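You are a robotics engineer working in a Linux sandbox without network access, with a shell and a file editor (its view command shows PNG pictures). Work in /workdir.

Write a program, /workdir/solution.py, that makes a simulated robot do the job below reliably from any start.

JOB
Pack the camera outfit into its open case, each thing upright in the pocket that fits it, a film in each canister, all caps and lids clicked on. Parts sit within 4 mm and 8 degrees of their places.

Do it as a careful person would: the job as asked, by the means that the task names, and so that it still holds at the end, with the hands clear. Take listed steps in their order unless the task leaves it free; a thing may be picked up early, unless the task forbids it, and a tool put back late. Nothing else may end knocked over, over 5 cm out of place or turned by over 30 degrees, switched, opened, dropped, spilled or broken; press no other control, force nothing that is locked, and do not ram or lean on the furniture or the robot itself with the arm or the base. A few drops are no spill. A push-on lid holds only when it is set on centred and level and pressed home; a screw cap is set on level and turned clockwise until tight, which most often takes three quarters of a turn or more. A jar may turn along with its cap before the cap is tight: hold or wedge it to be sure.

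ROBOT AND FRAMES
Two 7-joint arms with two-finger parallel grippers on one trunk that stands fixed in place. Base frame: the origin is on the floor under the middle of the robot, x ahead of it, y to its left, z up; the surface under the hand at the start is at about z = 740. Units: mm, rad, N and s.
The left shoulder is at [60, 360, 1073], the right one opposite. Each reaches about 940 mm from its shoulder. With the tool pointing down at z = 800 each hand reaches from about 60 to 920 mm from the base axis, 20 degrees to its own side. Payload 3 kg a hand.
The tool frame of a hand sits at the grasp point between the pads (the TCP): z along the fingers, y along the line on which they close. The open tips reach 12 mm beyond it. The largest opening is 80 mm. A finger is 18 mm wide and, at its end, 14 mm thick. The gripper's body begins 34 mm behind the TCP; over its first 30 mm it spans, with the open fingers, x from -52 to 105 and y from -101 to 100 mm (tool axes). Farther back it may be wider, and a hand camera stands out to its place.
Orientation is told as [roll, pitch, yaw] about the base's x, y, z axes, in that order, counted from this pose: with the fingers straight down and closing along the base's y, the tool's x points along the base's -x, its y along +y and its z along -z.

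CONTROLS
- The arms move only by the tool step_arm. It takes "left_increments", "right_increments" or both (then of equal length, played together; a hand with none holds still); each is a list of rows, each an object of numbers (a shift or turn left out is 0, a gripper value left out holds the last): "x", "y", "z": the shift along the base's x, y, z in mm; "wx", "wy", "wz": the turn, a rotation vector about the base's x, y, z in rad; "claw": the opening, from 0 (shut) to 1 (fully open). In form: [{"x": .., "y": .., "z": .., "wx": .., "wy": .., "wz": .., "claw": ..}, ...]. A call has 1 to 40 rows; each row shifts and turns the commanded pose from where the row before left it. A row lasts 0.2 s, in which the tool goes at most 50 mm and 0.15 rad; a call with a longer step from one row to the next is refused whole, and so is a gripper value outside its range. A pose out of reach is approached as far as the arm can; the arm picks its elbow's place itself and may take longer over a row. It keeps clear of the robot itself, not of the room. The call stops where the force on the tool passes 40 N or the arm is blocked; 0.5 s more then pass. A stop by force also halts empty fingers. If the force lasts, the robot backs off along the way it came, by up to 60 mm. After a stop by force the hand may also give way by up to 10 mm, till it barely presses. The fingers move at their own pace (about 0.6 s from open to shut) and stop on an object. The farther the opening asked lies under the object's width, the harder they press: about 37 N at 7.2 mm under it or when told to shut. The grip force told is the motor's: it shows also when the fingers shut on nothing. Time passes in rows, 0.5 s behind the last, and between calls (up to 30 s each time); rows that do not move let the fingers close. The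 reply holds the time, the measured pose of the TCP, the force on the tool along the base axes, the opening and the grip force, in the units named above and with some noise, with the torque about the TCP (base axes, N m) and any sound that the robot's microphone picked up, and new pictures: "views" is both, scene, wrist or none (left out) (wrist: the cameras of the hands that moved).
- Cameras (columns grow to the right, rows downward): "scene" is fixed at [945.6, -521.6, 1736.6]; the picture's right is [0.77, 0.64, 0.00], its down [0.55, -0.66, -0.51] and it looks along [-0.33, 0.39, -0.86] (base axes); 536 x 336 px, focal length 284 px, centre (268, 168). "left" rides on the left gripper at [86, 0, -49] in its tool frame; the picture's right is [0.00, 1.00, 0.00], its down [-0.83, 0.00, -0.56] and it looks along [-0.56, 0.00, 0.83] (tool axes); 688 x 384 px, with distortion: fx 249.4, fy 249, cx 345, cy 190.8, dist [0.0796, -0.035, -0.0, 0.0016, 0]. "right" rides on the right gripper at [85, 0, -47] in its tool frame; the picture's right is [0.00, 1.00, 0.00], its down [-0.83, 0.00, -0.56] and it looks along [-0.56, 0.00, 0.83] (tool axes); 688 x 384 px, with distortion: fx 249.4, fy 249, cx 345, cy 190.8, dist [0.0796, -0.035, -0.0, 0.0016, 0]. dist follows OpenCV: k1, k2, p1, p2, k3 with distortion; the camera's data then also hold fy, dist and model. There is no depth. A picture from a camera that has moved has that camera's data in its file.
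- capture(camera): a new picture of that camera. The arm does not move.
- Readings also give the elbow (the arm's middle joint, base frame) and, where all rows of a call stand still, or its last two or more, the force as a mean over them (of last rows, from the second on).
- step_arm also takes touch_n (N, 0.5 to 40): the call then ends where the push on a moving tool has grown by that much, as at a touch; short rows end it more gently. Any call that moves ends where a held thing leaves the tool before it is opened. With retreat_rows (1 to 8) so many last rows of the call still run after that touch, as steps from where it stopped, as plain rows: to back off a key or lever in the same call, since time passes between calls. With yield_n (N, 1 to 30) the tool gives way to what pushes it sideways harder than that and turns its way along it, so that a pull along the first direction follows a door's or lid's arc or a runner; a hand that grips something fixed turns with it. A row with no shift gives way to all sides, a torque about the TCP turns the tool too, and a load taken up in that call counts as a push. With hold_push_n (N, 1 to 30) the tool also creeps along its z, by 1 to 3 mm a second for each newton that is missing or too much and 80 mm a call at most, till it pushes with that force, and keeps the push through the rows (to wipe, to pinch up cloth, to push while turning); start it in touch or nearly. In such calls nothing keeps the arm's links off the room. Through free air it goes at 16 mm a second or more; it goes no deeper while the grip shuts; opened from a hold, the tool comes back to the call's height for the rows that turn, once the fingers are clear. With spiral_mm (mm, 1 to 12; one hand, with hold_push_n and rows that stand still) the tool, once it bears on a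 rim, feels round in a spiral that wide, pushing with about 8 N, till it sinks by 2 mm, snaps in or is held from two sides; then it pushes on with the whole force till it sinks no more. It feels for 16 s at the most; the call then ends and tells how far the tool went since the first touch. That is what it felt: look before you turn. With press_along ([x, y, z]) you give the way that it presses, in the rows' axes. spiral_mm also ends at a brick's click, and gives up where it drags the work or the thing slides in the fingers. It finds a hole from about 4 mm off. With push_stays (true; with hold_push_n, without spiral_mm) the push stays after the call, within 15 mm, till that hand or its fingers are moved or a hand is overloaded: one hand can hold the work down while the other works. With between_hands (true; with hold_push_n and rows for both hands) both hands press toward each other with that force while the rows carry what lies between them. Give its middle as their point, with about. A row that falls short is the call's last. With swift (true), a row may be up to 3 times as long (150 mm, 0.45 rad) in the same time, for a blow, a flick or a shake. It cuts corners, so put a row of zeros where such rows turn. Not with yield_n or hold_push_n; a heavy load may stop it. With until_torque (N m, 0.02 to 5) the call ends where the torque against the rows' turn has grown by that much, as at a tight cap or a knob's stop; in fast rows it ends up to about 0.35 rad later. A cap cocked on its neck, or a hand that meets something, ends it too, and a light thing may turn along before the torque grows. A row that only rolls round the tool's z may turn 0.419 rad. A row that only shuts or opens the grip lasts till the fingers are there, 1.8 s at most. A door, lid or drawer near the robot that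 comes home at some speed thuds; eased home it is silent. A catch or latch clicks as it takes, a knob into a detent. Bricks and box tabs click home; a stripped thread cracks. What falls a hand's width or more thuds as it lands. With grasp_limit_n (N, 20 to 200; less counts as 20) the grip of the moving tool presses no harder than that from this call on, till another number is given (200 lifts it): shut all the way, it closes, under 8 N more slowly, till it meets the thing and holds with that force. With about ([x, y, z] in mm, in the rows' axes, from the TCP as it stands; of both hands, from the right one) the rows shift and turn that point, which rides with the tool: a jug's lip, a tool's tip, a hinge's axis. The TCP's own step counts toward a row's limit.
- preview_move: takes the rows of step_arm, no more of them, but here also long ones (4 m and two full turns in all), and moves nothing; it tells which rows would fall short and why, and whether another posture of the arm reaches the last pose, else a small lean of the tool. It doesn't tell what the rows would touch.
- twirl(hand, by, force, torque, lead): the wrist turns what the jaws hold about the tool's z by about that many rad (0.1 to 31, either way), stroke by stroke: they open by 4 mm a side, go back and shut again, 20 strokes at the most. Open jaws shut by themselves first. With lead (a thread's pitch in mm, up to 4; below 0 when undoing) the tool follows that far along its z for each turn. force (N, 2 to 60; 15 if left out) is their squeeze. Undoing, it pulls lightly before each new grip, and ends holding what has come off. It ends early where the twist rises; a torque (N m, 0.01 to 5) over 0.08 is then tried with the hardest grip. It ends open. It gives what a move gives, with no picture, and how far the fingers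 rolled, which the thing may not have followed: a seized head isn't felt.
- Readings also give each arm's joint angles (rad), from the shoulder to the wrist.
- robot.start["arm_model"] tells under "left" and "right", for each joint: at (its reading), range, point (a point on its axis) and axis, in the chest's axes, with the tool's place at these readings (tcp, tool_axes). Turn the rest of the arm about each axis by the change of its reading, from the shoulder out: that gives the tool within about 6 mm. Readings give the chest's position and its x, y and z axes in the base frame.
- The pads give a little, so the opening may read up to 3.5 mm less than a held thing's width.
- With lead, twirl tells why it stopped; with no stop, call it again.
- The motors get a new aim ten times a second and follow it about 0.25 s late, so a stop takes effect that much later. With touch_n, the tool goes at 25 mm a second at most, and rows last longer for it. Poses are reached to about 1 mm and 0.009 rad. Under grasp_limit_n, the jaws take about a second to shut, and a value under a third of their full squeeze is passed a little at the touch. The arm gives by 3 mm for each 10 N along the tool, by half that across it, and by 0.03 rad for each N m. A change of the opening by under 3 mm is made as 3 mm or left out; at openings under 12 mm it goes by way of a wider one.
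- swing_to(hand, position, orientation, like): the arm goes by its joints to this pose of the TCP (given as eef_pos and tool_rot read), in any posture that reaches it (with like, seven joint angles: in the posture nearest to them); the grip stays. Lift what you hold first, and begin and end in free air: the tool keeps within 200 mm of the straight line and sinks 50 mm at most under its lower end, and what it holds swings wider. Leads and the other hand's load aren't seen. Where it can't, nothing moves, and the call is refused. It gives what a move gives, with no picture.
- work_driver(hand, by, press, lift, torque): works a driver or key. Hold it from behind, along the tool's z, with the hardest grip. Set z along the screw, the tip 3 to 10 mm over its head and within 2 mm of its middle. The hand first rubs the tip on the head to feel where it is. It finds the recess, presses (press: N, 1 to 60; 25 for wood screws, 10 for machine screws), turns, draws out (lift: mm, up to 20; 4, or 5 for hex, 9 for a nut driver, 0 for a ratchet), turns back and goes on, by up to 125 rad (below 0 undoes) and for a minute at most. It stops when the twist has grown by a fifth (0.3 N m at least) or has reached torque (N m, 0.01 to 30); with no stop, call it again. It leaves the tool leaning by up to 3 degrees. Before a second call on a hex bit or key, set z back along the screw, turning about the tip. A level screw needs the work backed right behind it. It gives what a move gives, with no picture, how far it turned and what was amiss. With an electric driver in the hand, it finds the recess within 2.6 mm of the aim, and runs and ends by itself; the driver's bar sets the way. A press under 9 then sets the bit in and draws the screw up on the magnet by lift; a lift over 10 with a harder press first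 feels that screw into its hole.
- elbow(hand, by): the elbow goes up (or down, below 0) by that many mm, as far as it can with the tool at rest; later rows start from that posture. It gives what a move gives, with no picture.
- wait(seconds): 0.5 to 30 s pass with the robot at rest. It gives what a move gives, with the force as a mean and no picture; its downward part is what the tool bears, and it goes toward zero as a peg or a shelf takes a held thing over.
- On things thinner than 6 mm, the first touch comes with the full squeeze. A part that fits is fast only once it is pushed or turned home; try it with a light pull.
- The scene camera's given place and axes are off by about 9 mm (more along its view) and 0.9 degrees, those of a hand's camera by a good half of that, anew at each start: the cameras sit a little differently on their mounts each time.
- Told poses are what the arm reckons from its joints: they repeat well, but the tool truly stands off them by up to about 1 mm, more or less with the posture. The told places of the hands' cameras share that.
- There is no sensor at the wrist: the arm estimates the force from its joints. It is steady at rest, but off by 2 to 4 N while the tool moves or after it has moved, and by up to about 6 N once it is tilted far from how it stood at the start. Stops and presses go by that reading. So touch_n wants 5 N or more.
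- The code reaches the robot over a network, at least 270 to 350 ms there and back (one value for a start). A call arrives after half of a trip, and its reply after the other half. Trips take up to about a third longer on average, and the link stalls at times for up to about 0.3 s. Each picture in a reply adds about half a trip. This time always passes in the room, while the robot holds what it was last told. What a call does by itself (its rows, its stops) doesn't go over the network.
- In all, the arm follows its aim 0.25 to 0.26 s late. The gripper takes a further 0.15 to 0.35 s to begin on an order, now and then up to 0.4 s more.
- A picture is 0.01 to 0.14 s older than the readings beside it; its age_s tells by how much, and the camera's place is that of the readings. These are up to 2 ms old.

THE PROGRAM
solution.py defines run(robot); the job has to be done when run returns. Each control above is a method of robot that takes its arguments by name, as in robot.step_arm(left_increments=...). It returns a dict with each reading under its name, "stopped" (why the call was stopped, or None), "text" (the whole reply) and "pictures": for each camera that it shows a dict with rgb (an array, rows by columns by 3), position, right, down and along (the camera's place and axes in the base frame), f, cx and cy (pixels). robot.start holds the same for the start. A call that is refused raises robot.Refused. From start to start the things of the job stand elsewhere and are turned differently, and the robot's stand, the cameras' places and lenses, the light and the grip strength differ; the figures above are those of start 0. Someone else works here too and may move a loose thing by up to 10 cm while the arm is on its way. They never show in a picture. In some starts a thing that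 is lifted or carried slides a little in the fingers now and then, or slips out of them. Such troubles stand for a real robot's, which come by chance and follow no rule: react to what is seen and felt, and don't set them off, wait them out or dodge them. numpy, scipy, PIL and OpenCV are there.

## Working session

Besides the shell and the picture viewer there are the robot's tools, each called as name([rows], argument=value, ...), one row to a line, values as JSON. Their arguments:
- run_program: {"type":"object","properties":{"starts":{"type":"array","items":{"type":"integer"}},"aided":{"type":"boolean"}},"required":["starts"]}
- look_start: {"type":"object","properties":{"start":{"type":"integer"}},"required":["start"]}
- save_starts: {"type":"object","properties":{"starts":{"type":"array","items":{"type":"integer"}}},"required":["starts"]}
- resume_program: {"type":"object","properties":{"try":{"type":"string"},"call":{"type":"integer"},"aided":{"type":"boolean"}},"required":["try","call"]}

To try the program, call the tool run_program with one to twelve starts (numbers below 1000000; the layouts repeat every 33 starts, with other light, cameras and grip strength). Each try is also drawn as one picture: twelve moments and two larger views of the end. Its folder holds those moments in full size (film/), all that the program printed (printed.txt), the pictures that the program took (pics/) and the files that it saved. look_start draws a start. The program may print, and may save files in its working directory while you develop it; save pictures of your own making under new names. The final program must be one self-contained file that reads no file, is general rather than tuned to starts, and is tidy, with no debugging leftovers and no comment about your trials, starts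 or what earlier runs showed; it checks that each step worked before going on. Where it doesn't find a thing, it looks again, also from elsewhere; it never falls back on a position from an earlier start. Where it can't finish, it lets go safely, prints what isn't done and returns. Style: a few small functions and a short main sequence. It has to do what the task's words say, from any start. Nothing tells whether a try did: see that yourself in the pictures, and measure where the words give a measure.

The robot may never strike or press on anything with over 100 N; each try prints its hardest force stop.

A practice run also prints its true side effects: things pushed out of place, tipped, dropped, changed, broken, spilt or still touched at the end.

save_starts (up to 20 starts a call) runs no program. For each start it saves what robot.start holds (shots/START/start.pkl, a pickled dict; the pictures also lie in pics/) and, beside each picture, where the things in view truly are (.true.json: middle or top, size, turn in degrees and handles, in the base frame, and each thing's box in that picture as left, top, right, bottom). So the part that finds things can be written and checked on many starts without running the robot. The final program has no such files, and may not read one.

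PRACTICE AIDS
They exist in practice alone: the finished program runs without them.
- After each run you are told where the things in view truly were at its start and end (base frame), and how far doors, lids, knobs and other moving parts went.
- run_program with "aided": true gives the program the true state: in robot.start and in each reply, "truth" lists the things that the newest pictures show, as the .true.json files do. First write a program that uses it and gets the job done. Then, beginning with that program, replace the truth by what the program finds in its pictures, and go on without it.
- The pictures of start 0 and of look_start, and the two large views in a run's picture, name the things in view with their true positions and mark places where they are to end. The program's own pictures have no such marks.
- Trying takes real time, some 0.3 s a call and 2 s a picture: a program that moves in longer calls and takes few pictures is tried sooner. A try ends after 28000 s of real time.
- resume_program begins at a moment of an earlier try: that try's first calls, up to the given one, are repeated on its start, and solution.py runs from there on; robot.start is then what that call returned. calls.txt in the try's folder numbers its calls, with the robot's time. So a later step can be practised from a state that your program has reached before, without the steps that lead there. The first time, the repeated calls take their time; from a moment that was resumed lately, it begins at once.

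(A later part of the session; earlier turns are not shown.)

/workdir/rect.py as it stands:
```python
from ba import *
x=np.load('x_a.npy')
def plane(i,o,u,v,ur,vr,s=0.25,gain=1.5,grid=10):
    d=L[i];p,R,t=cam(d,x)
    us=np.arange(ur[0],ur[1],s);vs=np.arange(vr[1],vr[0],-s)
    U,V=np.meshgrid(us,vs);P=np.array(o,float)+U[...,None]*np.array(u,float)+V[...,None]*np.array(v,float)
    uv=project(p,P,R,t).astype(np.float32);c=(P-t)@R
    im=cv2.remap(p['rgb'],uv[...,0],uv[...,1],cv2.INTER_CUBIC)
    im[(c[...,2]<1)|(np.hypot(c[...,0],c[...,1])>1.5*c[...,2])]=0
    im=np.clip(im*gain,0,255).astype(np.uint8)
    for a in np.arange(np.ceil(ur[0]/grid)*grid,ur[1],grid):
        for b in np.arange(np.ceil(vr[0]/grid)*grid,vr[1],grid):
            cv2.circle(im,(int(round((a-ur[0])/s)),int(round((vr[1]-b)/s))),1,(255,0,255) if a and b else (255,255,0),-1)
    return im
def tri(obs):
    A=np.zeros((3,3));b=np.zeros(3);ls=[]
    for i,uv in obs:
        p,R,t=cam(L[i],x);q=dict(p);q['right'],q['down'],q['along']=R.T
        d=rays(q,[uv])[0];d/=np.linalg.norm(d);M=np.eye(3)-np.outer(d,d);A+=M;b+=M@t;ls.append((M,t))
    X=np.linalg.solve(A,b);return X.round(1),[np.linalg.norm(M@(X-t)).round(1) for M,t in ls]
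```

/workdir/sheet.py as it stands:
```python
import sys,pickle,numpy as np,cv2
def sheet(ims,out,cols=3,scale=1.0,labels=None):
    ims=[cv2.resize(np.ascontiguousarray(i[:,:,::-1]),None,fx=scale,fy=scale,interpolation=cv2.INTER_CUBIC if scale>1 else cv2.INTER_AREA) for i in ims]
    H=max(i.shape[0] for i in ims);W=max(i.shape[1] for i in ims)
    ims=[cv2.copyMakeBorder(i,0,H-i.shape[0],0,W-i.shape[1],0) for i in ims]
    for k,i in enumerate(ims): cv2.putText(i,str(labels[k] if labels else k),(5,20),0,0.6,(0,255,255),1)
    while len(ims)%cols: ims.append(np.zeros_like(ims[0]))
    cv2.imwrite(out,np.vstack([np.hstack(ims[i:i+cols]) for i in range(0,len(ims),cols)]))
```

```bash
cd /workdir; cut -c1-330 runs/005_start0/printed.txt | head -150; python3 - <<'E'
from sheet import *
L=pickle.load(open('runs/005_start0/log.pkl','rb'))
I=[i for i,d in enumerate(L) if d.get('pictures')]
print([(i,L[i]['tag']) for i in I])
for k,o in enumerate('abc'):
  J=I[k*15:k*15+15]
  if J: sheet([L[i]['pictures'][L[i]['hand']]['rgb'] for i in J],f'view/{o}.png',labels=[f"{i} {L[i]['tag']}" for i in J],scale=0.85)
E
```

```text
 right t 1.5 err [-0.4 -0.5  0. ] [0.   0.06 0.  ] F [-1.2, -1.4, -0.5] w 80.0 None
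[599.5, -330.8, 949.7] [0.0, 0.0, 0.0] [-1.2, -1.5, -0.9]
[599.5, -330.8, 949.7] [0.0, 0.0, 0.0] [-1.0, -1.6, -1.2]
[599.5, -330.8, 949.7] [0.0, 0.0, 0.0] [-1.1, -1.8, -1.0]
[599.5, -330.8, 949.7] [0.0, 0.0, 0.0] [-1.2, -1.6, -1.0]
 t 7.7 [600.2, -329.6, 949.8] [0.0, 0.0, 0.0] F [-1.4, -1.6, -0.6] M [0.29, -0.24, 0.04] w 80.0 0.1 None
 t 8.7 [600.2, -329.7, 949.9] [0.0, 0.0, 0.0] F [-1.5, -1.6, -0.8] M [0.31, -0.24, 0.06] w 80.0 0.1 None
 t 9.7 [600.2, -329.7, 949.9] [0.0, 0.0, 0.0] F [-1.4, -1.6, -0.8] M [0.3, -0.24, 0.04] w 80.0 0.0 None
 t 10.6 [601.0, -330.8, 949.7] [0.0, 0.0, 0.0] F [-1.8, -1.5, -0.1] M [0.17, -0.23, 0.16] w 80.0 0.1 None
 t 11.6 [601.0, -330.7, 949.7] [0.0, 0.0, 0.0] F [-1.9, -1.4, -0.2] M [0.18, -0.24, 0.15] w 80.0 0.0 None
 t 12.6 [601.0, -330.7, 949.7] [0.0, 0.0, 0.0] F [-1.6, -1.5, -0.2] M [0.18, -0.21, 0.15] w 80.0 0.0 None
 t 13.7 [601.0, -330.7, 949.7] [0.0, 0.0, 0.0] F [-1.8, -1.4, -0.2] M [0.17, -0.22, 0.16] w 80.0 0.0 None
 t 15.0 [601.0, -330.7, 949.7] [0.0, 0.0, 0.0] F [-1.6, -1.4, -0.1] M [0.18, -0.2, 0.13] w 80.0 0.0 None
 t 16.4 [601.7, -331.4, 949.7] [0.0, 0.0, 0.0] F [-1.4, -1.2, 0.1] M [0.15, -0.14, 0.06] w 80.0 0.0 None
840 800 0 {'stopped': None, 'every row is in reach': '', 'truth': [{'name': 'film camera', 'centre': [574.0, 295.0, 783.0], 'size': [128.0, 46.0, 86.0], 'yaw': 81.0, 'tilt': 0, 'foot_top_z': [740.0, 826.0]}, {'name': 'light meter', 'centre': [832.0, 178.0, 776.0], 'size': [22.0, 52.0, 72.0], 'yaw': 89.0, 'tilt': 0, 'foot_top_z':
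855 800 0 {'stopped': None, 'every row is in reach': '', 'truth': [{'name': 'film camera', 'centre': [574.0, 295.0, 783.0], 'size': [128.0, 46.0, 86.0], 'yaw': 81.0, 'tilt': 0, 'foot_top_z': [740.0, 826.0]}, {'name': 'light meter', 'centre': [832.0, 178.0, 776.0], 'size': [22.0, 52.0, 72.0], 'yaw': 89.0, 'tilt': 0, 'foot_top_z':
865 800 0 {'stopped': None, 'every row is in reach': '', 'truth': [{'name': 'film camera', 'centre': [574.0, 295.0, 783.0], 'size': [128.0, 46.0, 86.0], 'yaw': 81.0, 'tilt': 0, 'foot_top_z': [740.0, 826.0]}, {'name': 'light meter', 'centre': [832.0, 178.0, 776.0], 'size': [22.0, 52.0, 72.0], 'yaw': 89.0, 'tilt': 0, 'foot_top_z':
900 790 0.3 {'stopped': None, 'every row is in reach': '', 'truth': [{'name': 'film camera', 'centre': [574.0, 295.0, 783.0], 'size': [128.0, 46.0, 86.0], 'yaw': 81.0, 'tilt': 0, 'foot_top_z': [740.0, 826.0]}, {'name': 'light meter', 'centre': [832.0, 178.0, 776.0], 'size': [22.0, 52.0, 72.0], 'yaw': 89.0, 'tilt': 0, 'foot_top_z
920 790 0.4 {'stopped': None, 'every row is in reach': '', 'truth': [{'name': 'film camera', 'centre': [574.0, 295.0, 783.0], 'size': [128.0, 46.0, 86.0], 'yaw': 81.0, 'tilt': 0, 'foot_top_z': [740.0, 826.0]}, {'name': 'light meter', 'centre': [832.0, 178.0, 776.0], 'size': [22.0, 52.0, 72.0], 'yaw': 89.0, 'tilt': 0, 'foot_top_z
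935 790 0.55 {'stopped': None, 'every row is in reach': '', 'truth': [{'name': 'film camera', 'centre': [574.0, 295.0, 783.0], 'size': [128.0, 46.0, 86.0], 'yaw': 81.0, 'tilt': 0, 'foot_top_z': [740.0, 826.0]}, {'name': 'light meter', 'centre': [832.0, 178.0, 776.0], 'size': [22.0, 52.0, 72.0], 'yaw': 89.0, 'tilt': 0, 'foot_top_
945 790 0.7 {'stopped': None, 'every row is in reach': '', 'truth': [{'name': 'film camera', 'centre': [574.0, 295.0, 783.0], 'size': [128.0, 46.0, 86.0], 'yaw': 81.0, 'tilt': 0, 'foot_top_z': [740.0, 826.0]}, {'name': 'light meter', 'centre': [832.0, 178.0, 776.0], 'size': [22.0, 52.0, 72.0], 'yaw': 89.0, 'tilt': 0, 'foot_top_z
950 790 0.7 {'stopped': None, 'every row is in reach': '', 'truth': [{'name': 'film camera', 'centre': [574.0, 295.0, 783.0], 'size': [128.0, 46.0, 86.0], 'yaw': 81.0, 'tilt': 0, 'foot_top_z': [740.0, 826.0]}, {'name': 'light meter', 'centre': [832.0, 178.0, 776.0], 'size': [22.0, 52.0, 72.0], 'yaw': 89.0, 'tilt': 0, 'foot_top_z
955 790 0.7 {'stopped': None, 'every row is in reach': '', 'truth': [{'name': 'film camera', 'centre': [574.0, 295.0, 783.0], 'size': [128.0, 46.0, 86.0], 'yaw': 81.0, 'tilt': 0, 'foot_top_z': [740.0, 826.0]}, {'name': 'light meter', 'centre': [832.0, 178.0, 776.0], 'size': [22.0, 52.0, 72.0], 'yaw': 89.0, 'tilt': 0, 'foot_top_z
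960 790 0.7 {'stopped': None, 'every row is in reach': '', 'truth': [{'name': 'film camera', 'centre': [574.0, 295.0, 783.0], 'size': [128.0, 46.0, 86.0], 'yaw': 81.0, 'tilt': 0, 'foot_top_z': [740.0, 826.0]}, {'name': 'light meter', 'centre': [832.0, 178.0, 776.0], 'size': [22.0, 52.0, 72.0], 'yaw': 89.0, 'tilt': 0, 'foot_top_z
950 790 0.8 {'stopped': None, 'every row is in reach': '', 'truth': [{'name': 'film camera', 'centre': [574.0, 295.0, 783.0], 'size': [128.0, 46.0, 86.0], 'yaw': 81.0, 'tilt': 0, 'foot_top_z': [740.0, 826.0]}, {'name': 'light meter', 'centre': [832.0, 178.0, 776.0], 'size': [22.0, 52.0, 72.0], 'yaw': 89.0, 'tilt': 0, 'foot_top_z
side right t 22.5 err [-1.   0.6  0.5] [ 0.05 -0.02  0.17] F [-0.2, 2.2, -0.8] w 80.0 None
side right t 24.1 err [ 0.1 -0.8  0.1] [-0.    0.   -0.06] F [0.0, 0.6, -0.6] w 80.0 None
 right t 27.6 err [-0.5 -0.3 -0.6] [ 0.11 -0.11 -0.29] F [-1.1, -0.2, 0.1] w 80.0 None
 right t 29.0 err [ 0.   0.2 -0.4] [-0.11  0.29 -0.06] F [-1.9, -0.7, 0.9] w 49.0 None
 right t 30.6 err [0.  0.  0.2] [-0.23  0.11 -0.11] F [-0.8, 0.1, 0.7] w 49.0 None
pre film canister right t 32.8 err [-0.1  0.4  0.1] [ 0.   -0.23  0.23] F [-0.8, -0.1, 1.2] w 49.0 None
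shut film canister t 34.9 [678.9, -416.6, 790.1] [0.0, -0.004, 0.004] F [-0.9, -0.1, 1.4] M [-0.01, 0.06, 0.23] w 32.2 37.2 None
   TRUE [([949.0, -346.0, 766.0], 0, 102.0, [740.0, 793.0]), ([843.0, -228.0, 766.0], 0, 138.0, [740.0, 793.0]), ([679.0, -417.0, 767.0], 0, -1.0, [740.0, 793.0])]
lifted film canister right t 36.8 err [-0.2 -0.7 -0.6] [ 0.   -0.11  0.23] F [-1.0, -0.6, 0.0] w 32.2 None
   TRUE [([949.0, -346.0, 766.0], 0, 102.0, [740.0, 793.0]), ([843.0, -228.0, 766.0], 0, 138.0, [740.0, 793.0]), ([679.0, -417.0, 876.0], 0, -1.0, [850.0, 903.0])]
 right t 40.4 err [ 0.3 -0.2  0.6] [ 0.29 -0.   -0.29] F [0.6, 0.0, -0.1] w 32.2 None
over film canister right t 42.1 err [ 0.5 -0.2 -0.2] [0.29 0.12 0.23] F [-0.9, -0.1, 0.7] w 32.2 None
   TRUE [([949.0, -346.0, 766.0], 0, 102.0, [740.0, 793.0]), ([843.0, -228.0, 766.0], 0, 138.0, [740.0, 793.0]), ([609.0, -48.0, 818.0], 0, -1.0, [792.0, 845.0])]
over2 right t 44.1 err [-0.7  0.2 -0.1] [-0.4   0.23  0.17] F [-0.9, -0.3, 0.8] w 32.2 None
down film canister t 48.9 [608.9, -47.4, 802.0] [-0.005, 0.002, 0.003] F [-0.6, -0.2, 0.3] M [0.19, 0.06, 0.23] w 32.2 36.4 stopped in row 20 (right hand): the force on the tool changed by as much as was asked; the commanded pose now lies on the row's line, as far along as the tool got
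   TEXT ["stopped in row 20 (right hand): the force on the tool changed by as much as was asked; the commanded pose now lies on the row's line, as far along as the tool got"]
   TRUE [([949.0, -346.0, 766.0], 0, 102.0, [740.0, 793.0]), ([843.0, -228.0, 766.0], 0, 138.0, [740.0, 793.0]), ([609.0, -47.0, 779.0], 0, -1.0, [752.0, 805.0])]
open t 50.9 [609.0, -47.4, 802.0] [-0.005, 0.002, -0.005] F [-0.6, 0.4, 0.4] M [0.15, 0.08, 0.18] w 41.2 0.0 None
left film canister right t 52.5 err [-1.   0.4 -0.2] [0. 0. 0.] F [-1.1, 0.3, 1.0] w 41.2 None
   TRUE [([949.0, -346.0, 766.0], 0, 102.0, [740.0, 793.0]), ([843.0, -228.0, 766.0], 0, 138.0, [740.0, 793.0]), ([609.0, -48.0, 779.0], 0, -1.0, [752.0, 805.0])]
 right t 55.6 err [0.9 0.  0. ] [-0.11 -0.23 -0.  ] F [-2.0, -0.6, -0.2] w 41.2 None
 right t 58.2 err [-0.2  0.4 -0.1] [-0.06  0.    0.  ] F [-1.1, 0.3, 1.0] w 41.2 None
pre film roll right t 60.2 err [ 0.  -0.8  0.1] [-0.06  0.    0.  ] F [-1.5, -0.6, -0.3] w 41.2 None
shut film roll t 61.7 [583.0, -321.9, 789.2] [-0.001, 0.0, 0.0] F [-1.5, -0.9, -0.2] M [0.25, -0.23, 0.13] w 22.4 36.9 None
   TRUE [([734.0, -278.0, 763.0], 0, -74.0, [740.0, 787.0]), ([656.0, -502.0, 763.0], 0, -86.0, [740.0, 787.0]), ([583.0, -322.0, 764.0], 0, 85.0, [740.0, 787.0])]
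lifted film roll right t 63.7 err [-0.2  0.2  0.3] [ 0.29  0.11 -0.  ] F [-1.4, 0.0, 0.8] w 22.4 None
   TRUE [([734.0, -278.0, 763.0], 0, -74.0, [740.0, 787.0]), ([656.0, -502.0, 763.0], 0, -86.0, [740.0, 787.0]), ([583.0, -320.0, 875.0], 0, 85.0, [851.0, 898.0])]
 right t 66.4 err [ 0.3  0.5 -0.5] [-0.29 -0.12  0.4 ] F [0.5, 0.5, 0.2] w 22.4 None
over film roll right t 68.2 err [-0.1 -0.2  0.6] [ 0.11  0.23 -0.17] F [-0.7, -0.1, 0.1] w 22.4 None
   TRUE [([734.0, -278.0, 763.0], 0, -74.0, [740.0, 787.0]), ([656.0, -502.0, 763.0], 0, -86.0, [740.0, 787.0]), ([609.0, -47.0, 830.0], 0, 85.0, [806.0, 854.0])]
over2 right t 70.2 err [-0.2 -0.1 -0.4] [ 0.11 -0.23 -0.17] F [-1.7, 0.4, 1.4] w 22.4 None
down film roll t 74.7 [609.3, -46.7, 817.3] [0.001, -0.004, -0.003] F [-1.7, 0.0, 0.5] M [-0.17, -0.02, 0.28] w 22.4 37.6 stopped in row 18 (right hand): the force on the tool changed by as much as was asked; the commanded pose now lies on the row's line, as far along as the tool got
   TEXT ["stopped in row 18 (right hand): the force on the tool changed by as much as was asked; the commanded pose now lies on the row's line, as far along as the tool got"]
   TRUE [([734.0, -278.0, 763.0], 0, -74.0, [740.0, 787.0]), ([656.0, -502.0, 763.0], 0, -86.0, [740.0, 787.0]), ([610.0, -47.0, 792.0], 0, 85.0, [768.0, 815.0])]
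open t 76.2 [608.4, -47.4, 817.4] [0.002, -0.004, -0.003] F [-1.2, 0.5, -0.1] M [-0.1, 0.02, 0.21] w 32.4 0.1 None
left film roll right t 77.8 err [ 0.3  0.5 -0.1] [0. 0. 0.] F [-2.1, -0.4, -0.1] w 32.4 None
   TRUE [([734.0, -278.0, 763.0], 0, -74.0, [740.0, 787.0]), ([656.0, -502.0, 763.0], 0, -86.0, [740.0, 787.0]), ([608.0, -45.0, 779.0], 0, 85.0, [756.0, 803.0])]
 right t 81.3 err [ 0.3  0.1 -0.1] [-0.11  0.11  0.06] F [-0.2, -0.3, 0.1] w 55.4 None
 right t 83.9 err [-0.5 -0.2 -0.6] [-0.11  0.11  0.06] F [-0.8, -0.1, 1.2] w 55.4 None
pre canister lid right t 85.9 err [ 0.2  0.1 -0.2] [ 0.23 -0.17  0.11] F [-1.0, -0.4, -0.4] w 55.4 None
shut canister lid t 87.9 [448.2, -358.9, 753.4] [0.004, -0.003, 0.002] F [-1.0, -0.4, -0.4] M [0.14, 0.11, 0.23] w 38.0 36.8 None
   TRUE [([449.0, -359.0, 745.0], 0, 87.0, [740.0, 750.0])]
lifted canister lid right t 90.1 err [-0.1  0.5  0.5] [-0.12 -0.17 -0.29] F [-1.4, -0.3, -0.2] w 38.0 None
   TRUE [([448.0, -359.0, 892.0], 0, 87.0, [887.0, 897.0])]
 right t 93.8 err [ 0.  -1.   0.3] [-0.11  0.11  0.23] F [-1.8, 0.2, 0.4] w 38.0 None
over canister lid right t 95.6 err [0.3 0.5 0.6] [-0.11  0.11  0.11] F [0.4, -0.8, -0.1] w 38.0 None
   TRUE [([609.0, -47.0, 814.0], 0, 177.0, [809.0, 819.0])]
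over2 right t 97.6 err [0.3 0.2 3. ] [ 0.17 -0.   -0.29] F [-1.1, 0.3, 5.6] w 38.0 None
down canister lid t 98.9 [608.8, -47.5, 814.0] [0.0, 0.0, 1.566] F [-0.8, -0.6, 0.3] M [0.32, -0.01, 0.09] w 38.0 37.2 stopped in row 3 (right hand): the force on the tool changed by as much as was asked; the commanded pose now lies on the row's line, as far along as the tool got
   TEXT ["stopped in row 3 (right hand): the force on the tool changed by as much as was asked; the commanded pose now lies on the row's line, as far along as the tool got"]
   TRUE [([609.0, -47.0, 805.0], 1, 177.0, [800.0, 811.0])]
press 6 t 101.1 [609.3, -47.4, 813.6] [-0.001, -0.002, 1.566] F [-1.3, 0.0, 5.2] M [0.17, -0.01, 0.02] w 38.0 36.7 None
press 12 t 103.1 [610.1, -46.8, 813.2] [-0.004, -0.002, 1.566] F [-2.3, -0.2, 11.8] M [0.13, 0.0, 0.07] w 38.0 36.4 None
press 20 t 105.0 [610.5, -46.1, 811.8] [-0.004, -0.003, 1.566] F [-4.4, -1.5, 19.8] M [0.1, 0.02, 0.2] w 38.0 36.8 None
   TEXT ['heard: snap']
press 28 t 107.0 [610.6, -45.7, 810.7] [-0.005, -0.007, 1.565] F [-6.3, -2.8, 29.2] M [0.11, 0.2, 0.24] w 37.9 36.5 None
after t 108.3 [610.6, -45.7, 810.7] [-0.005, -0.007, 1.565] F [-6.3, -2.9, 29.2] M [0.14, 0.18, 0.26] w 37.9 37.2 None
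   TRUE [([610.0, -46.0, 803.0], 1, 176.0, [798.0, 809.0])]
open t 111.5 [610.3, -46.2, 811.5] [-0.005, -0.007, 1.565] F [-1.2, -0.5, 0.8] M [0.15, -0.05, 0.34] w 46.9 0.1 None
left canister lid right t 113.1 err [ -1.9  -1.8 -15.8] [-0.28  0.4   0.06] F [-1.0, 0.0, 0.6] w 46.9 None
   TRUE [([608.0, -47.0, 804.0], 0, 176.0, [799.0, 809.0])]
 right t 116.5 err [-0.3  1.4 -0.5] [-0.23  0.   -0.29] F [-0.6, 0.5, -0.6] w 46.9 None
 left t 119.1 err [-0.5  0.5  0.3] [-0.17  0.   -0.23] F [-1.8, -0.3, 1.3] w 61.0 None
 left t 120.9 err [0.5 0.1 0. ] [ 0.23 -0.17  0.4 ] F [-0.8, 0.0, 2.4] w 61.0 None
pre short lens left t 123.1 err [0.1 0.  0.4] [-0.23  0.29 -0.11] F [-0.3, -1.0, 2.2] w 61.0 None
shut short lens t 125.1 [428.2, 434.1, 782.5] [-0.004, 0.005, -0.002] F [-0.1, -0.7, 2.5] M [0.13, 0.01, -0.11] w 44.0 36.9 None
   TRUE [([428.0, 434.0, 762.0], 0, 89.0, [740.0, 784.0])]
lifted short lens left t 127.1 err [-0.6  0.4  0. ] [ 0.    0.   -0.11] F [-0.4, 0.8, 0.3] w 43.9 None
   TRUE [([428.0, 435.0, 880.0], 0, 89.0, [857.0, 902.0])]
 left t 131.6 err [-0.5 -0.7  0. ] [-0.11 -0.14  0.  ] F [0.5, 0.4, 0.1] w 43.9 None
over short lens left t 133.4 err [0.2 0.1 0.1] [-0.11 -0.14  0.11] F [0.4, -2.3, 0.7] w 43.9 None
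   TRUE [([610.0, -150.0, 813.0], 0, 32.0, [791.0, 835.0])]
over2 left t 135.4 err [ 0.2  0.  -0.1] [0.18 0.25 0.06] F [-0.1, -2.5, 2.7] w 43.9 None
down short lens t 140.2 [609.5, -151.7, 794.5] [-0.002, 0.004, -0.999] F [0.0, 0.2, 1.9] M [0.03, -0.09, -0.04] w 43.9 37.0 stopped in row 20 (left hand): the force on the tool changed by as much as was asked; the commanded pose now lies on the row's line, as far along as the tool got
   TEXT ["stopped in row 20 (left hand): the force on the tool changed by as much as was asked; the commanded pose now lies on the row's line, as far along as the tool got"]
   TRUE [([610.0, -151.0, 774.0], 0, 32.0, [752.0, 796.0])]
open t 142.0 [608.7, -151.0, 794.7] [-0.002, 0.004, -0.999] F [0.2, 0.5, 1.4] M [-0.05, -0.06, -0.04] w 52.9 0.0 None
left short lens left t 143.8 err [ 0.3 -0.6  0.3] [0. 0. 0.] F [-0.7, -0.3, 2.9] w 52.9 None
   TRUE [([610.0, -150.0, 774.0], 0, 32.0, [752.0, 796.0])]
 left t 147.1 err [-1.9  0.5 -1.1] [ 0.29 -0.   -0.11] F [-1.4, -0.6, 1.1] w 52.9 None
side left t 150.5 err [ 0.5 -1.   0.9] [-0.23  0.04 -0.09] F [1.4, -0.2, 3.1] w 52.9 None
 left t 154.0 err [ 0.3  0.2 -1.5] [ 0.4  -0.11  0.29] F [0.4, -1.3, 1.9] w 52.9 None
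 right t 156.6 err [ 0.1 -0.2 -0.4] [ 0.11  0.17 -0.  ] F [-1.3, 0.4, -0.2] w 61.0 None
 right t 158.4 err [-0.3  0.2  0.7] [ 0.   -0.11  0.  ] F [0.1, -0.2, 0.6] w 61.0 None
pre small lens cap right t 160.6 err [ 0.6  0.1 -0.3] [0. 0. 0.] F [-1.0, -1.0, -0.1] w 61.0 None
shut small lens cap t 162.8 [760.6, -509.0, 753.9] [0.0, -0.002, 0.0] F [-1.0, -0.9, 0.1] M [0.33, 0.03, 0.18] w 43.6 37.3 None
   TRUE [([760.0, -509.0, 746.0], 0, 171.0, [740.0, 752.0])]
lifted small lens cap right t 165.0 err [-0.7 -0.2  0.2] [0. 0. 0.] F [-0.9, -0.7, 0.1] w 43.6 None
   TRUE [([759.0, -509.0, 892.0], 0, 171.0, [886.0, 898.0])]
 right t 168.3 err [-0.2  0.7  0.2] [-0.08 -0.08 -0.11] F [-0.2, 0.3, 0.6] w 43.6 None
over small lens cap right t 170.3 err [-0.1 -0.7 -0.2] [-0.08 -0.08 -0.11] F [-1.5, -0.5, 0.9] w 43.6 None
   TRUE [([608.0, -152.0, 810.0], 0, -143.0, [804.0, 816.0])]
over2 right t 172.3 err [-0.1  0.2 -0.7] [-0.08  0.08  0.34] F [-2.3, -0.6, 1.1] w 43.6 None
down small lens cap t 173.8 [609.0, -150.8, 809.6] [0.0, 0.002, 0.806] F [-1.5, -1.1, 0.4] M [0.33, -0.06, 0.27] w 43.6 36.6 stopped in row 4 (right hand): the force on the tool changed by as much as was asked; the commanded pose now lies on the row's line, as far along as the tool got
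   TEXT ["stopped in row 4 (right hand): the force on the tool changed by as much as was asked; the commanded pose now lies on the row's line, as far along as the tool got"]
   TRUE [([608.0, -151.0, 802.0], 3, -143.0, [794.0, 809.0])]
press 6 t 176.0 [608.9, -151.2, 803.8] [0.0, 0.003, 0.806] F [-2.1, -0.9, 4.7] M [0.15, 0.04, 0.33] w 43.6 37.4 None
press 12 t 178.2 [609.5, -150.9, 802.6] [-0.002, 0.002, 0.806] F [-4.6, -1.5, 11.7] M [0.14, 0.04, 0.34] w 43.6 37.1 None
press 20 t 180.2 [609.8, -150.6, 801.9] [-0.002, -0.002, 0.806] F [-6.7, -2.0, 20.8] M [0.22, 0.08, 0.27] w 43.4 36.6 None
   TEXT ['heard: snap']
press 28 t 182.2 [610.5, -150.2, 801.5] [-0.001, -0.005, 0.808] F [-8.2, -2.9, 28.0] M [0.3, 0.1, 0.29] w 43.4 36.6 None
after t 183.4 [610.7, -150.1, 801.6] [-0.004, -0.007, 0.806] F [-5.5, -2.9, 25.4] M [0.29, 0.0, 0.27] w 43.4 36.5 None
   TRUE [([610.0, -151.0, 794.0], 0, -143.0, [788.0, 800.0])]
open t 185.8 [610.6, -150.1, 801.6] [-0.004, -0.007, 0.806] F [-0.3, 0.5, 0.3] M [0.26, -0.01, 0.19] w 53.5 0.0 None
left small lens cap right t 187.4 err [ -2.1  -1.  -12.4] [-0.21  0.36  0.  ] F [-0.7, -0.2, -0.6] w 53.5 None
   TRUE [([610.0, -151.0, 794.0], 0, -143.0, [788.0, 800.0])]
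 right t 190.1 err [ 0.1 -0.3 -0.3] [ 0.23 -0.   -0.11] F [-0.5, -0.1, 0.4] w 53.5 None
[(10, 'side'), (11, 'side'), (15, 'pre film canister'), (16, 'shut film canister'), (17, 'lifted film canister'), (19, 'over film canister'), (21, 'down film canister'), (23, 'left film canister'), (26, 'pre film roll'), (27, 'shut film roll'), (28, 'lifted film roll'), (30, 'over film roll'), (32, 'down film roll'), (34, 'left film roll'), (37, 'pre canister lid'), (38, 'shut canister lid'), (39, 'lifted canister lid'), (41, 'over canister lid'), (43, 'down canister lid'), (48, 'after'), (50, 'left canister lid'), (54, 'pre short lens'), (55, 'shut short lens'), (56, 'lifted short lens'), (58, 'over short lens'), (60, 'down short lens'), (62, 'left short lens'), (64, 'side'), (68, 'pre small lens cap'), (69, 'shut small lens cap'), (70, 'lifted small lens cap'), (72, 'over small lens cap'), (74, 'down small lens cap'), (79, 'after'), (81, 'left small lens cap')]
```

View /workdir/view/a.png

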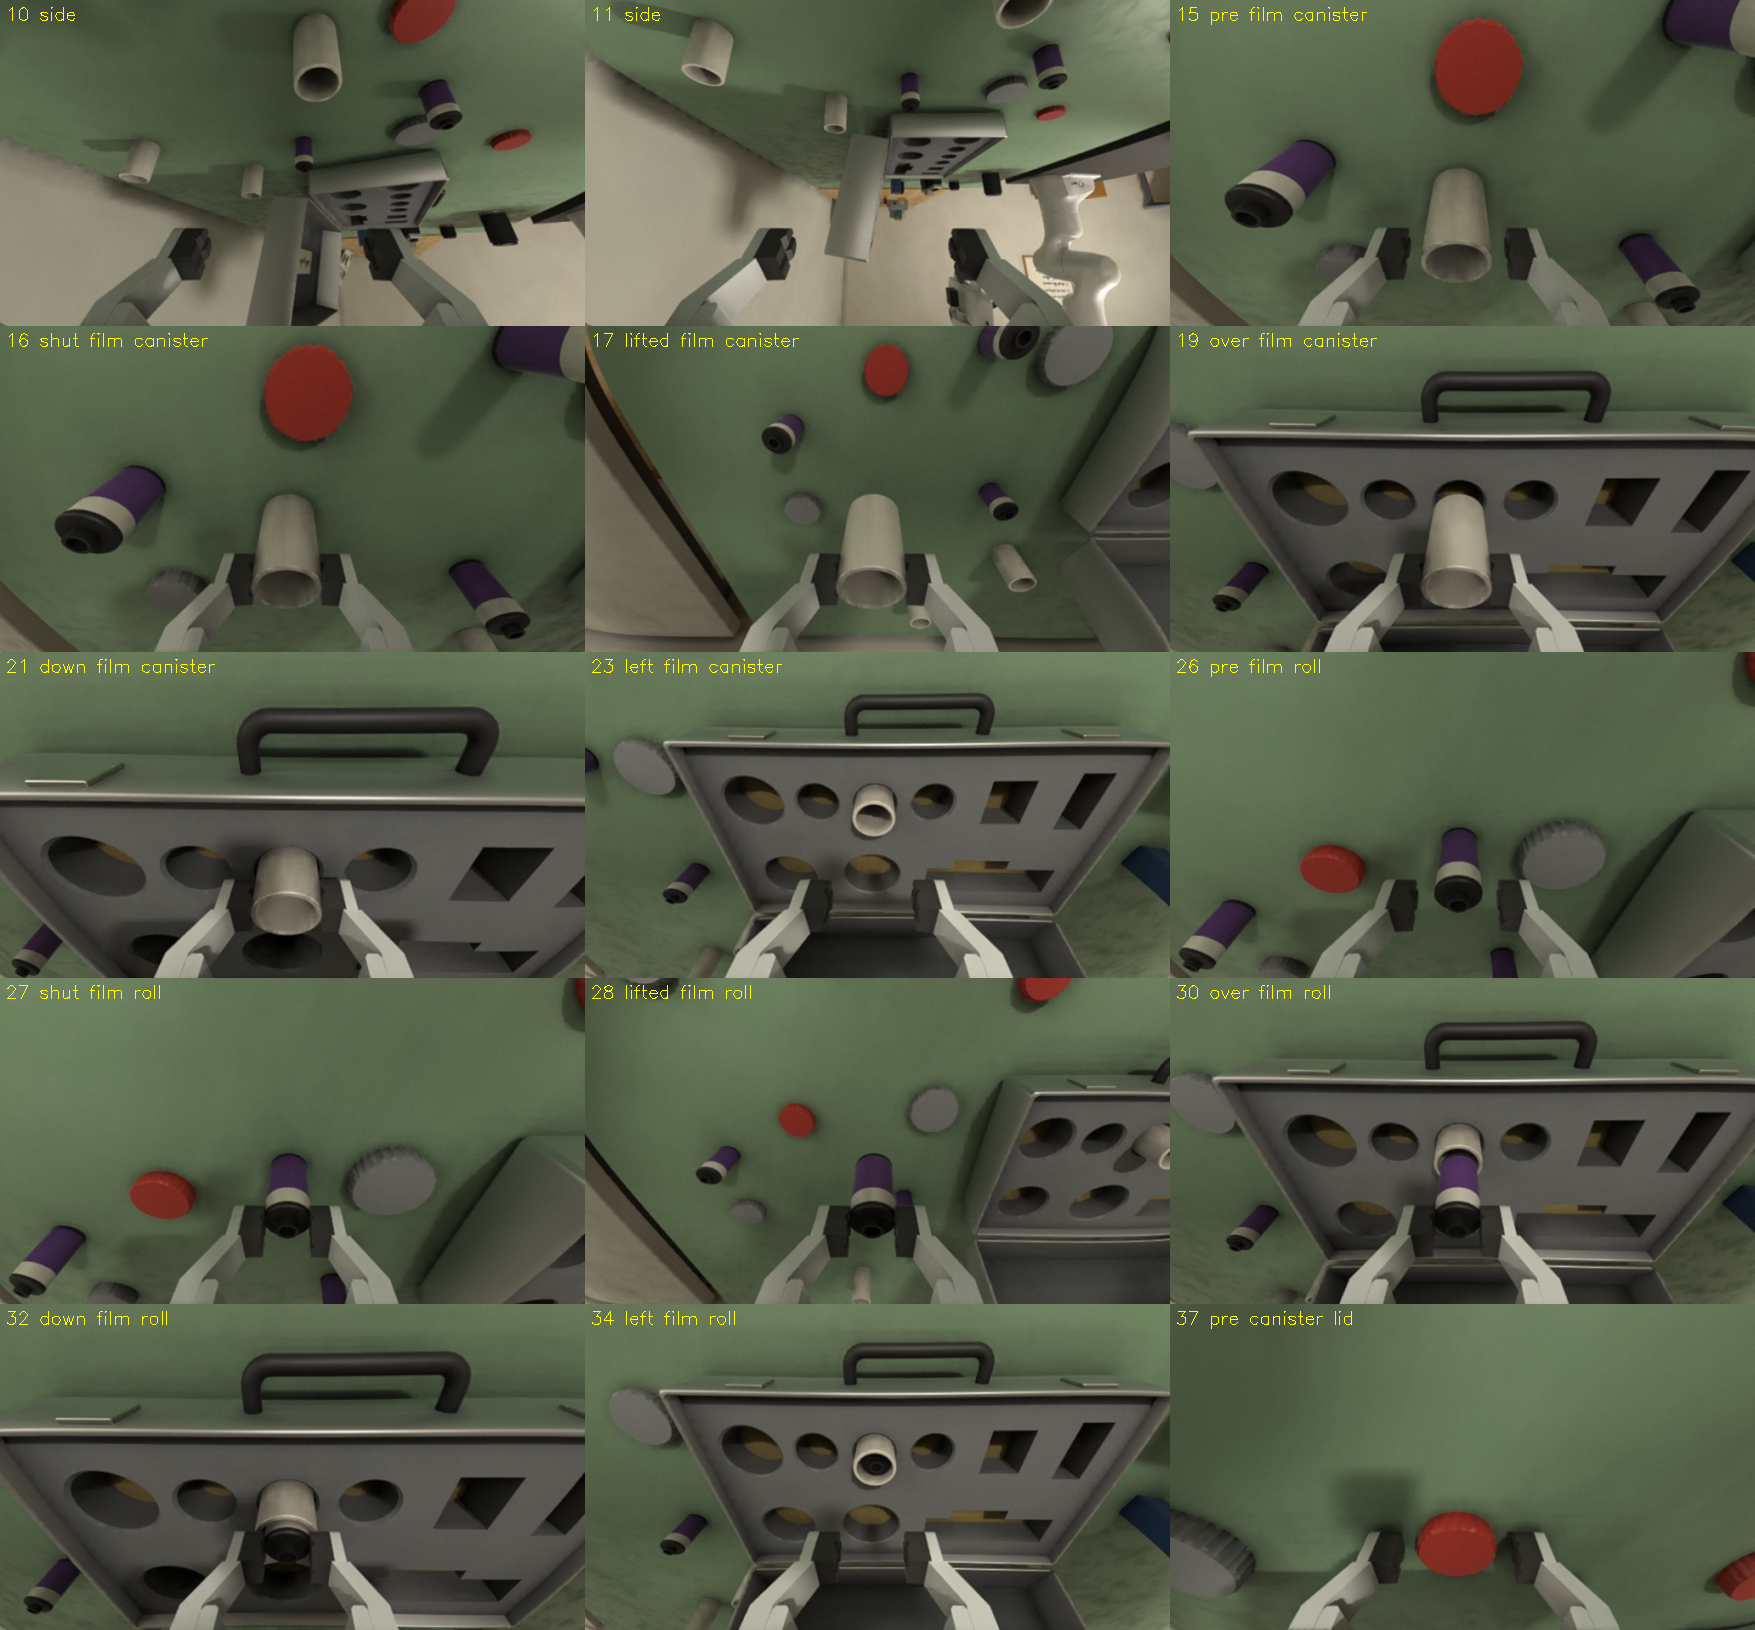

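View /workdir/view/b.png

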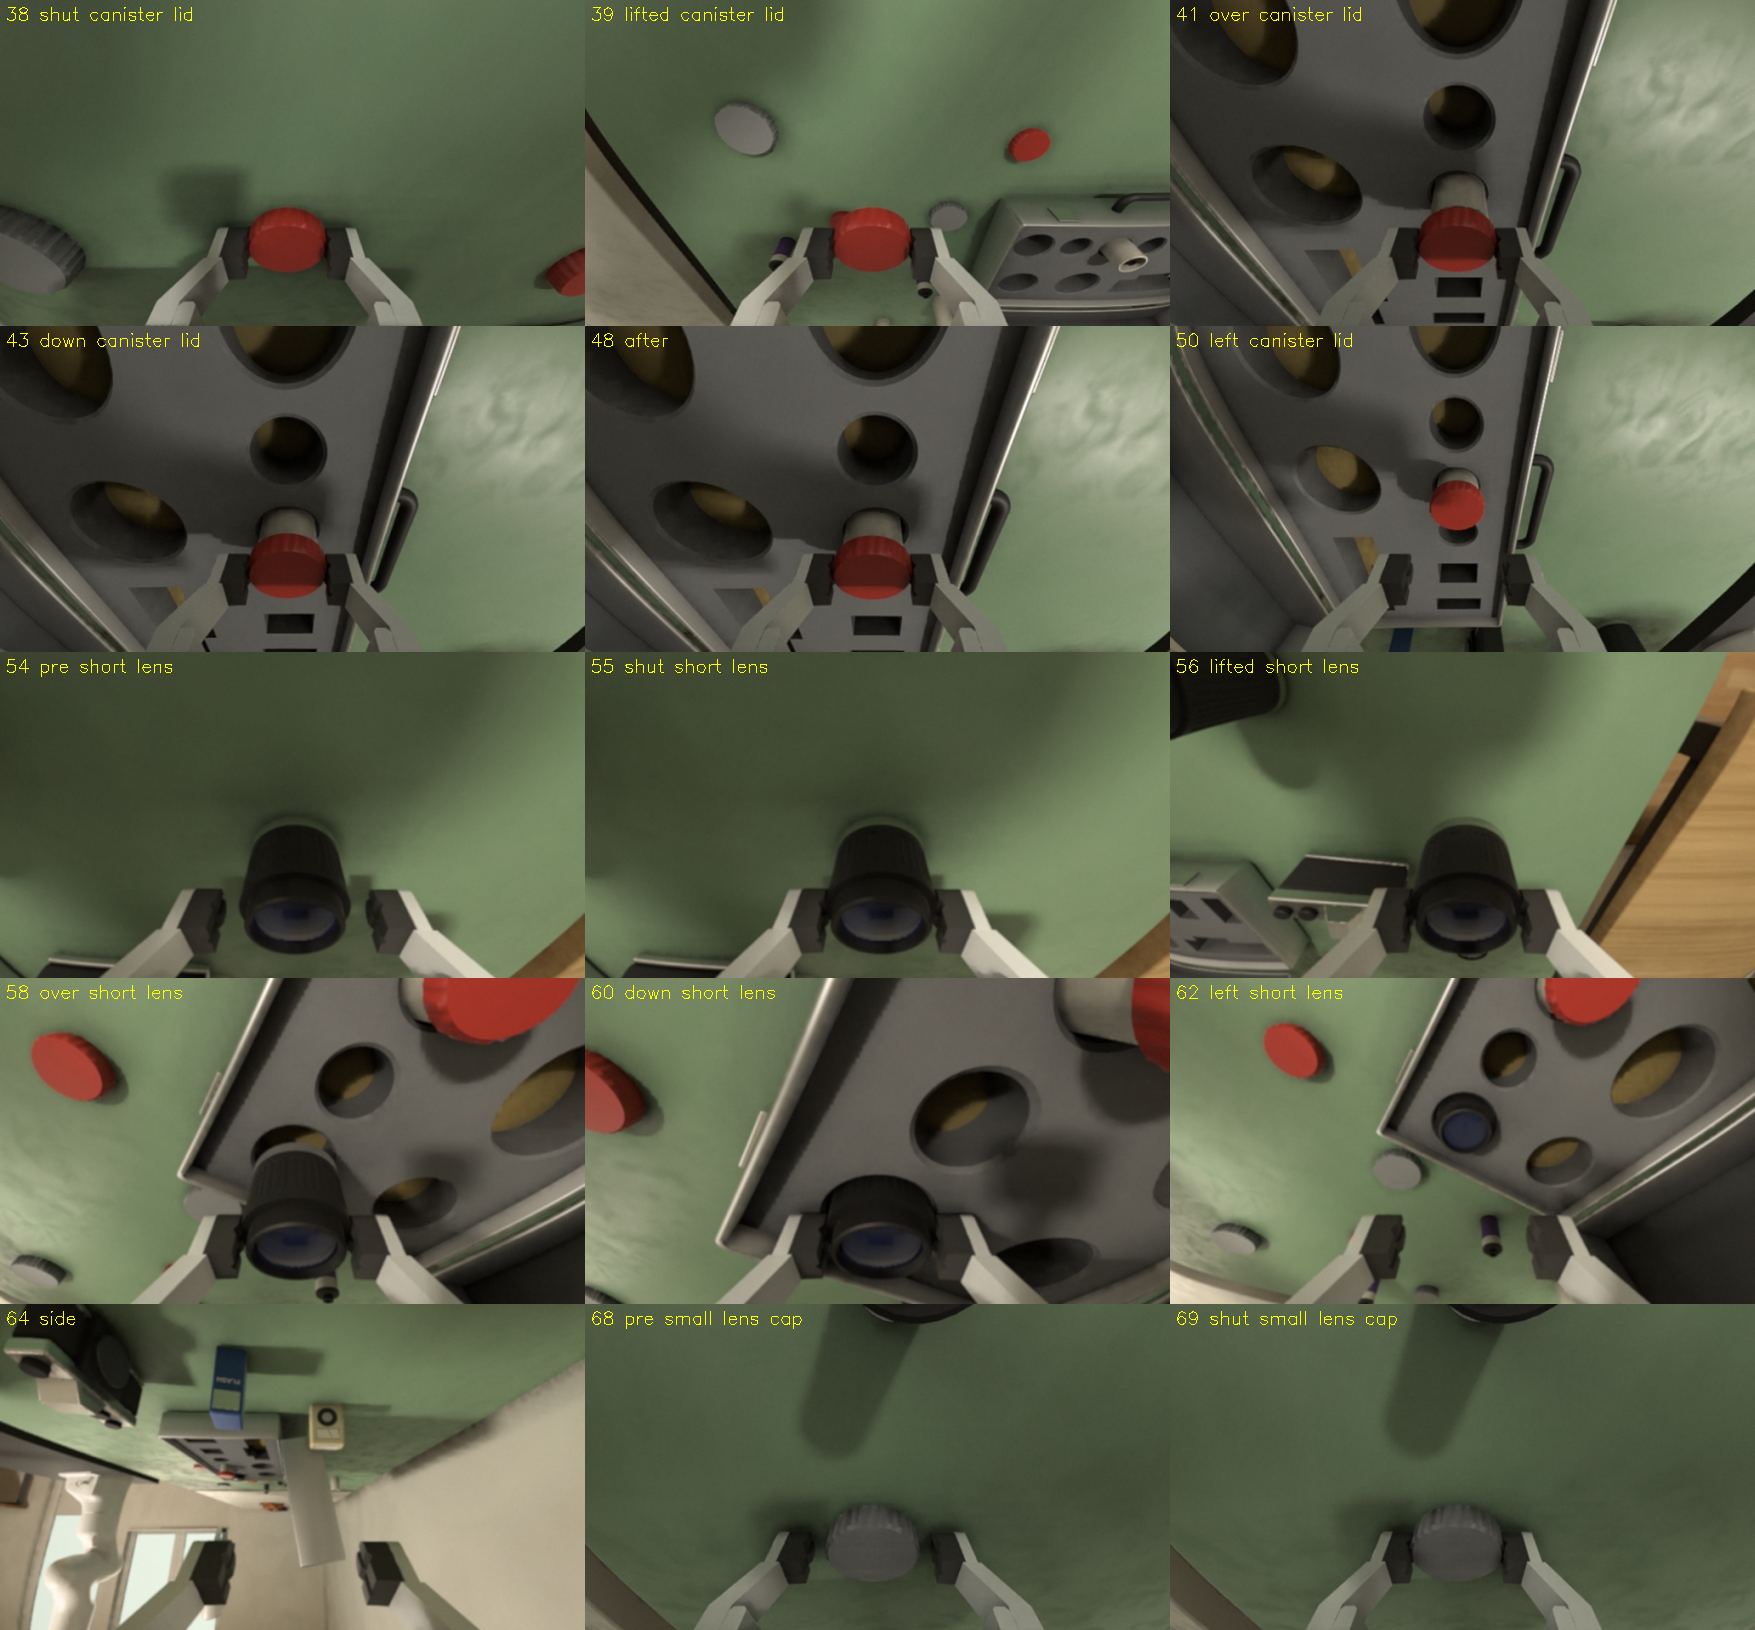

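```bash
cd /workdir; grep -E "^(8|9)[0-9][0-9] " runs/005_start0/printed.txt | sed -E "s/'truth'.*\}\]//" | cut -c1-400; python3 - <<'E'
import rect
from rect import *
L2=pickle.load(open('runs/005_start0/log.pkl','rb'))
rect.L[:]=L2
ims=[plane(11,[656.5,-15.25-174,740],[1,0,0],[0,0,1],(-140,260),(-10,300),s=0.5,grid=20),plane(64,[656.5,-15.25+174,740],[1,0,0],[0,0,1],(-140,260),(-10,300),s=0.5,grid=20)]
sheet(ims,'view/a.png',cols=2)
E
```

```text
840 800 0 {'stopped': None, 'every row is in reach': '', , 'pictures': {}} every row is in reach
855 800 0 {'stopped': None, 'every row is in reach': '', , 'pictures': {}} every row is in reach
865 800 0 {'stopped': None, 'every row is in reach': '', , 'pictures': {}} every row is in reach
900 790 0.3 {'stopped': None, 'every row is in reach': '', , 'pictures': {}} every row is in reach
920 790 0.4 {'stopped': None, 'every row is in reach': '', , 'pictures': {}} every row is in reach
935 790 0.55 {'stopped': None, 'every row is in reach': '', , 'pictures': {}} every row is in reach
945 790 0.7 {'stopped': None, 'every row is in reach': '', , 'pictures': {}} every row is in reach
950 790 0.7 {'stopped': None, 'every row is in reach': '', , 'pictures': {}} every row is in reach
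955 790 0.7 {'stopped': None, 'every row is in reach': '', , 'pictures': {}} every row is in reach
960 790 0.7 {'stopped': None, 'every row is in reach': '', , 'pictures': {}} every row is in reach
950 790 0.8 {'stopped': None, 'every row is in reach': '', , 'pictures': {}} every row is in reach
```

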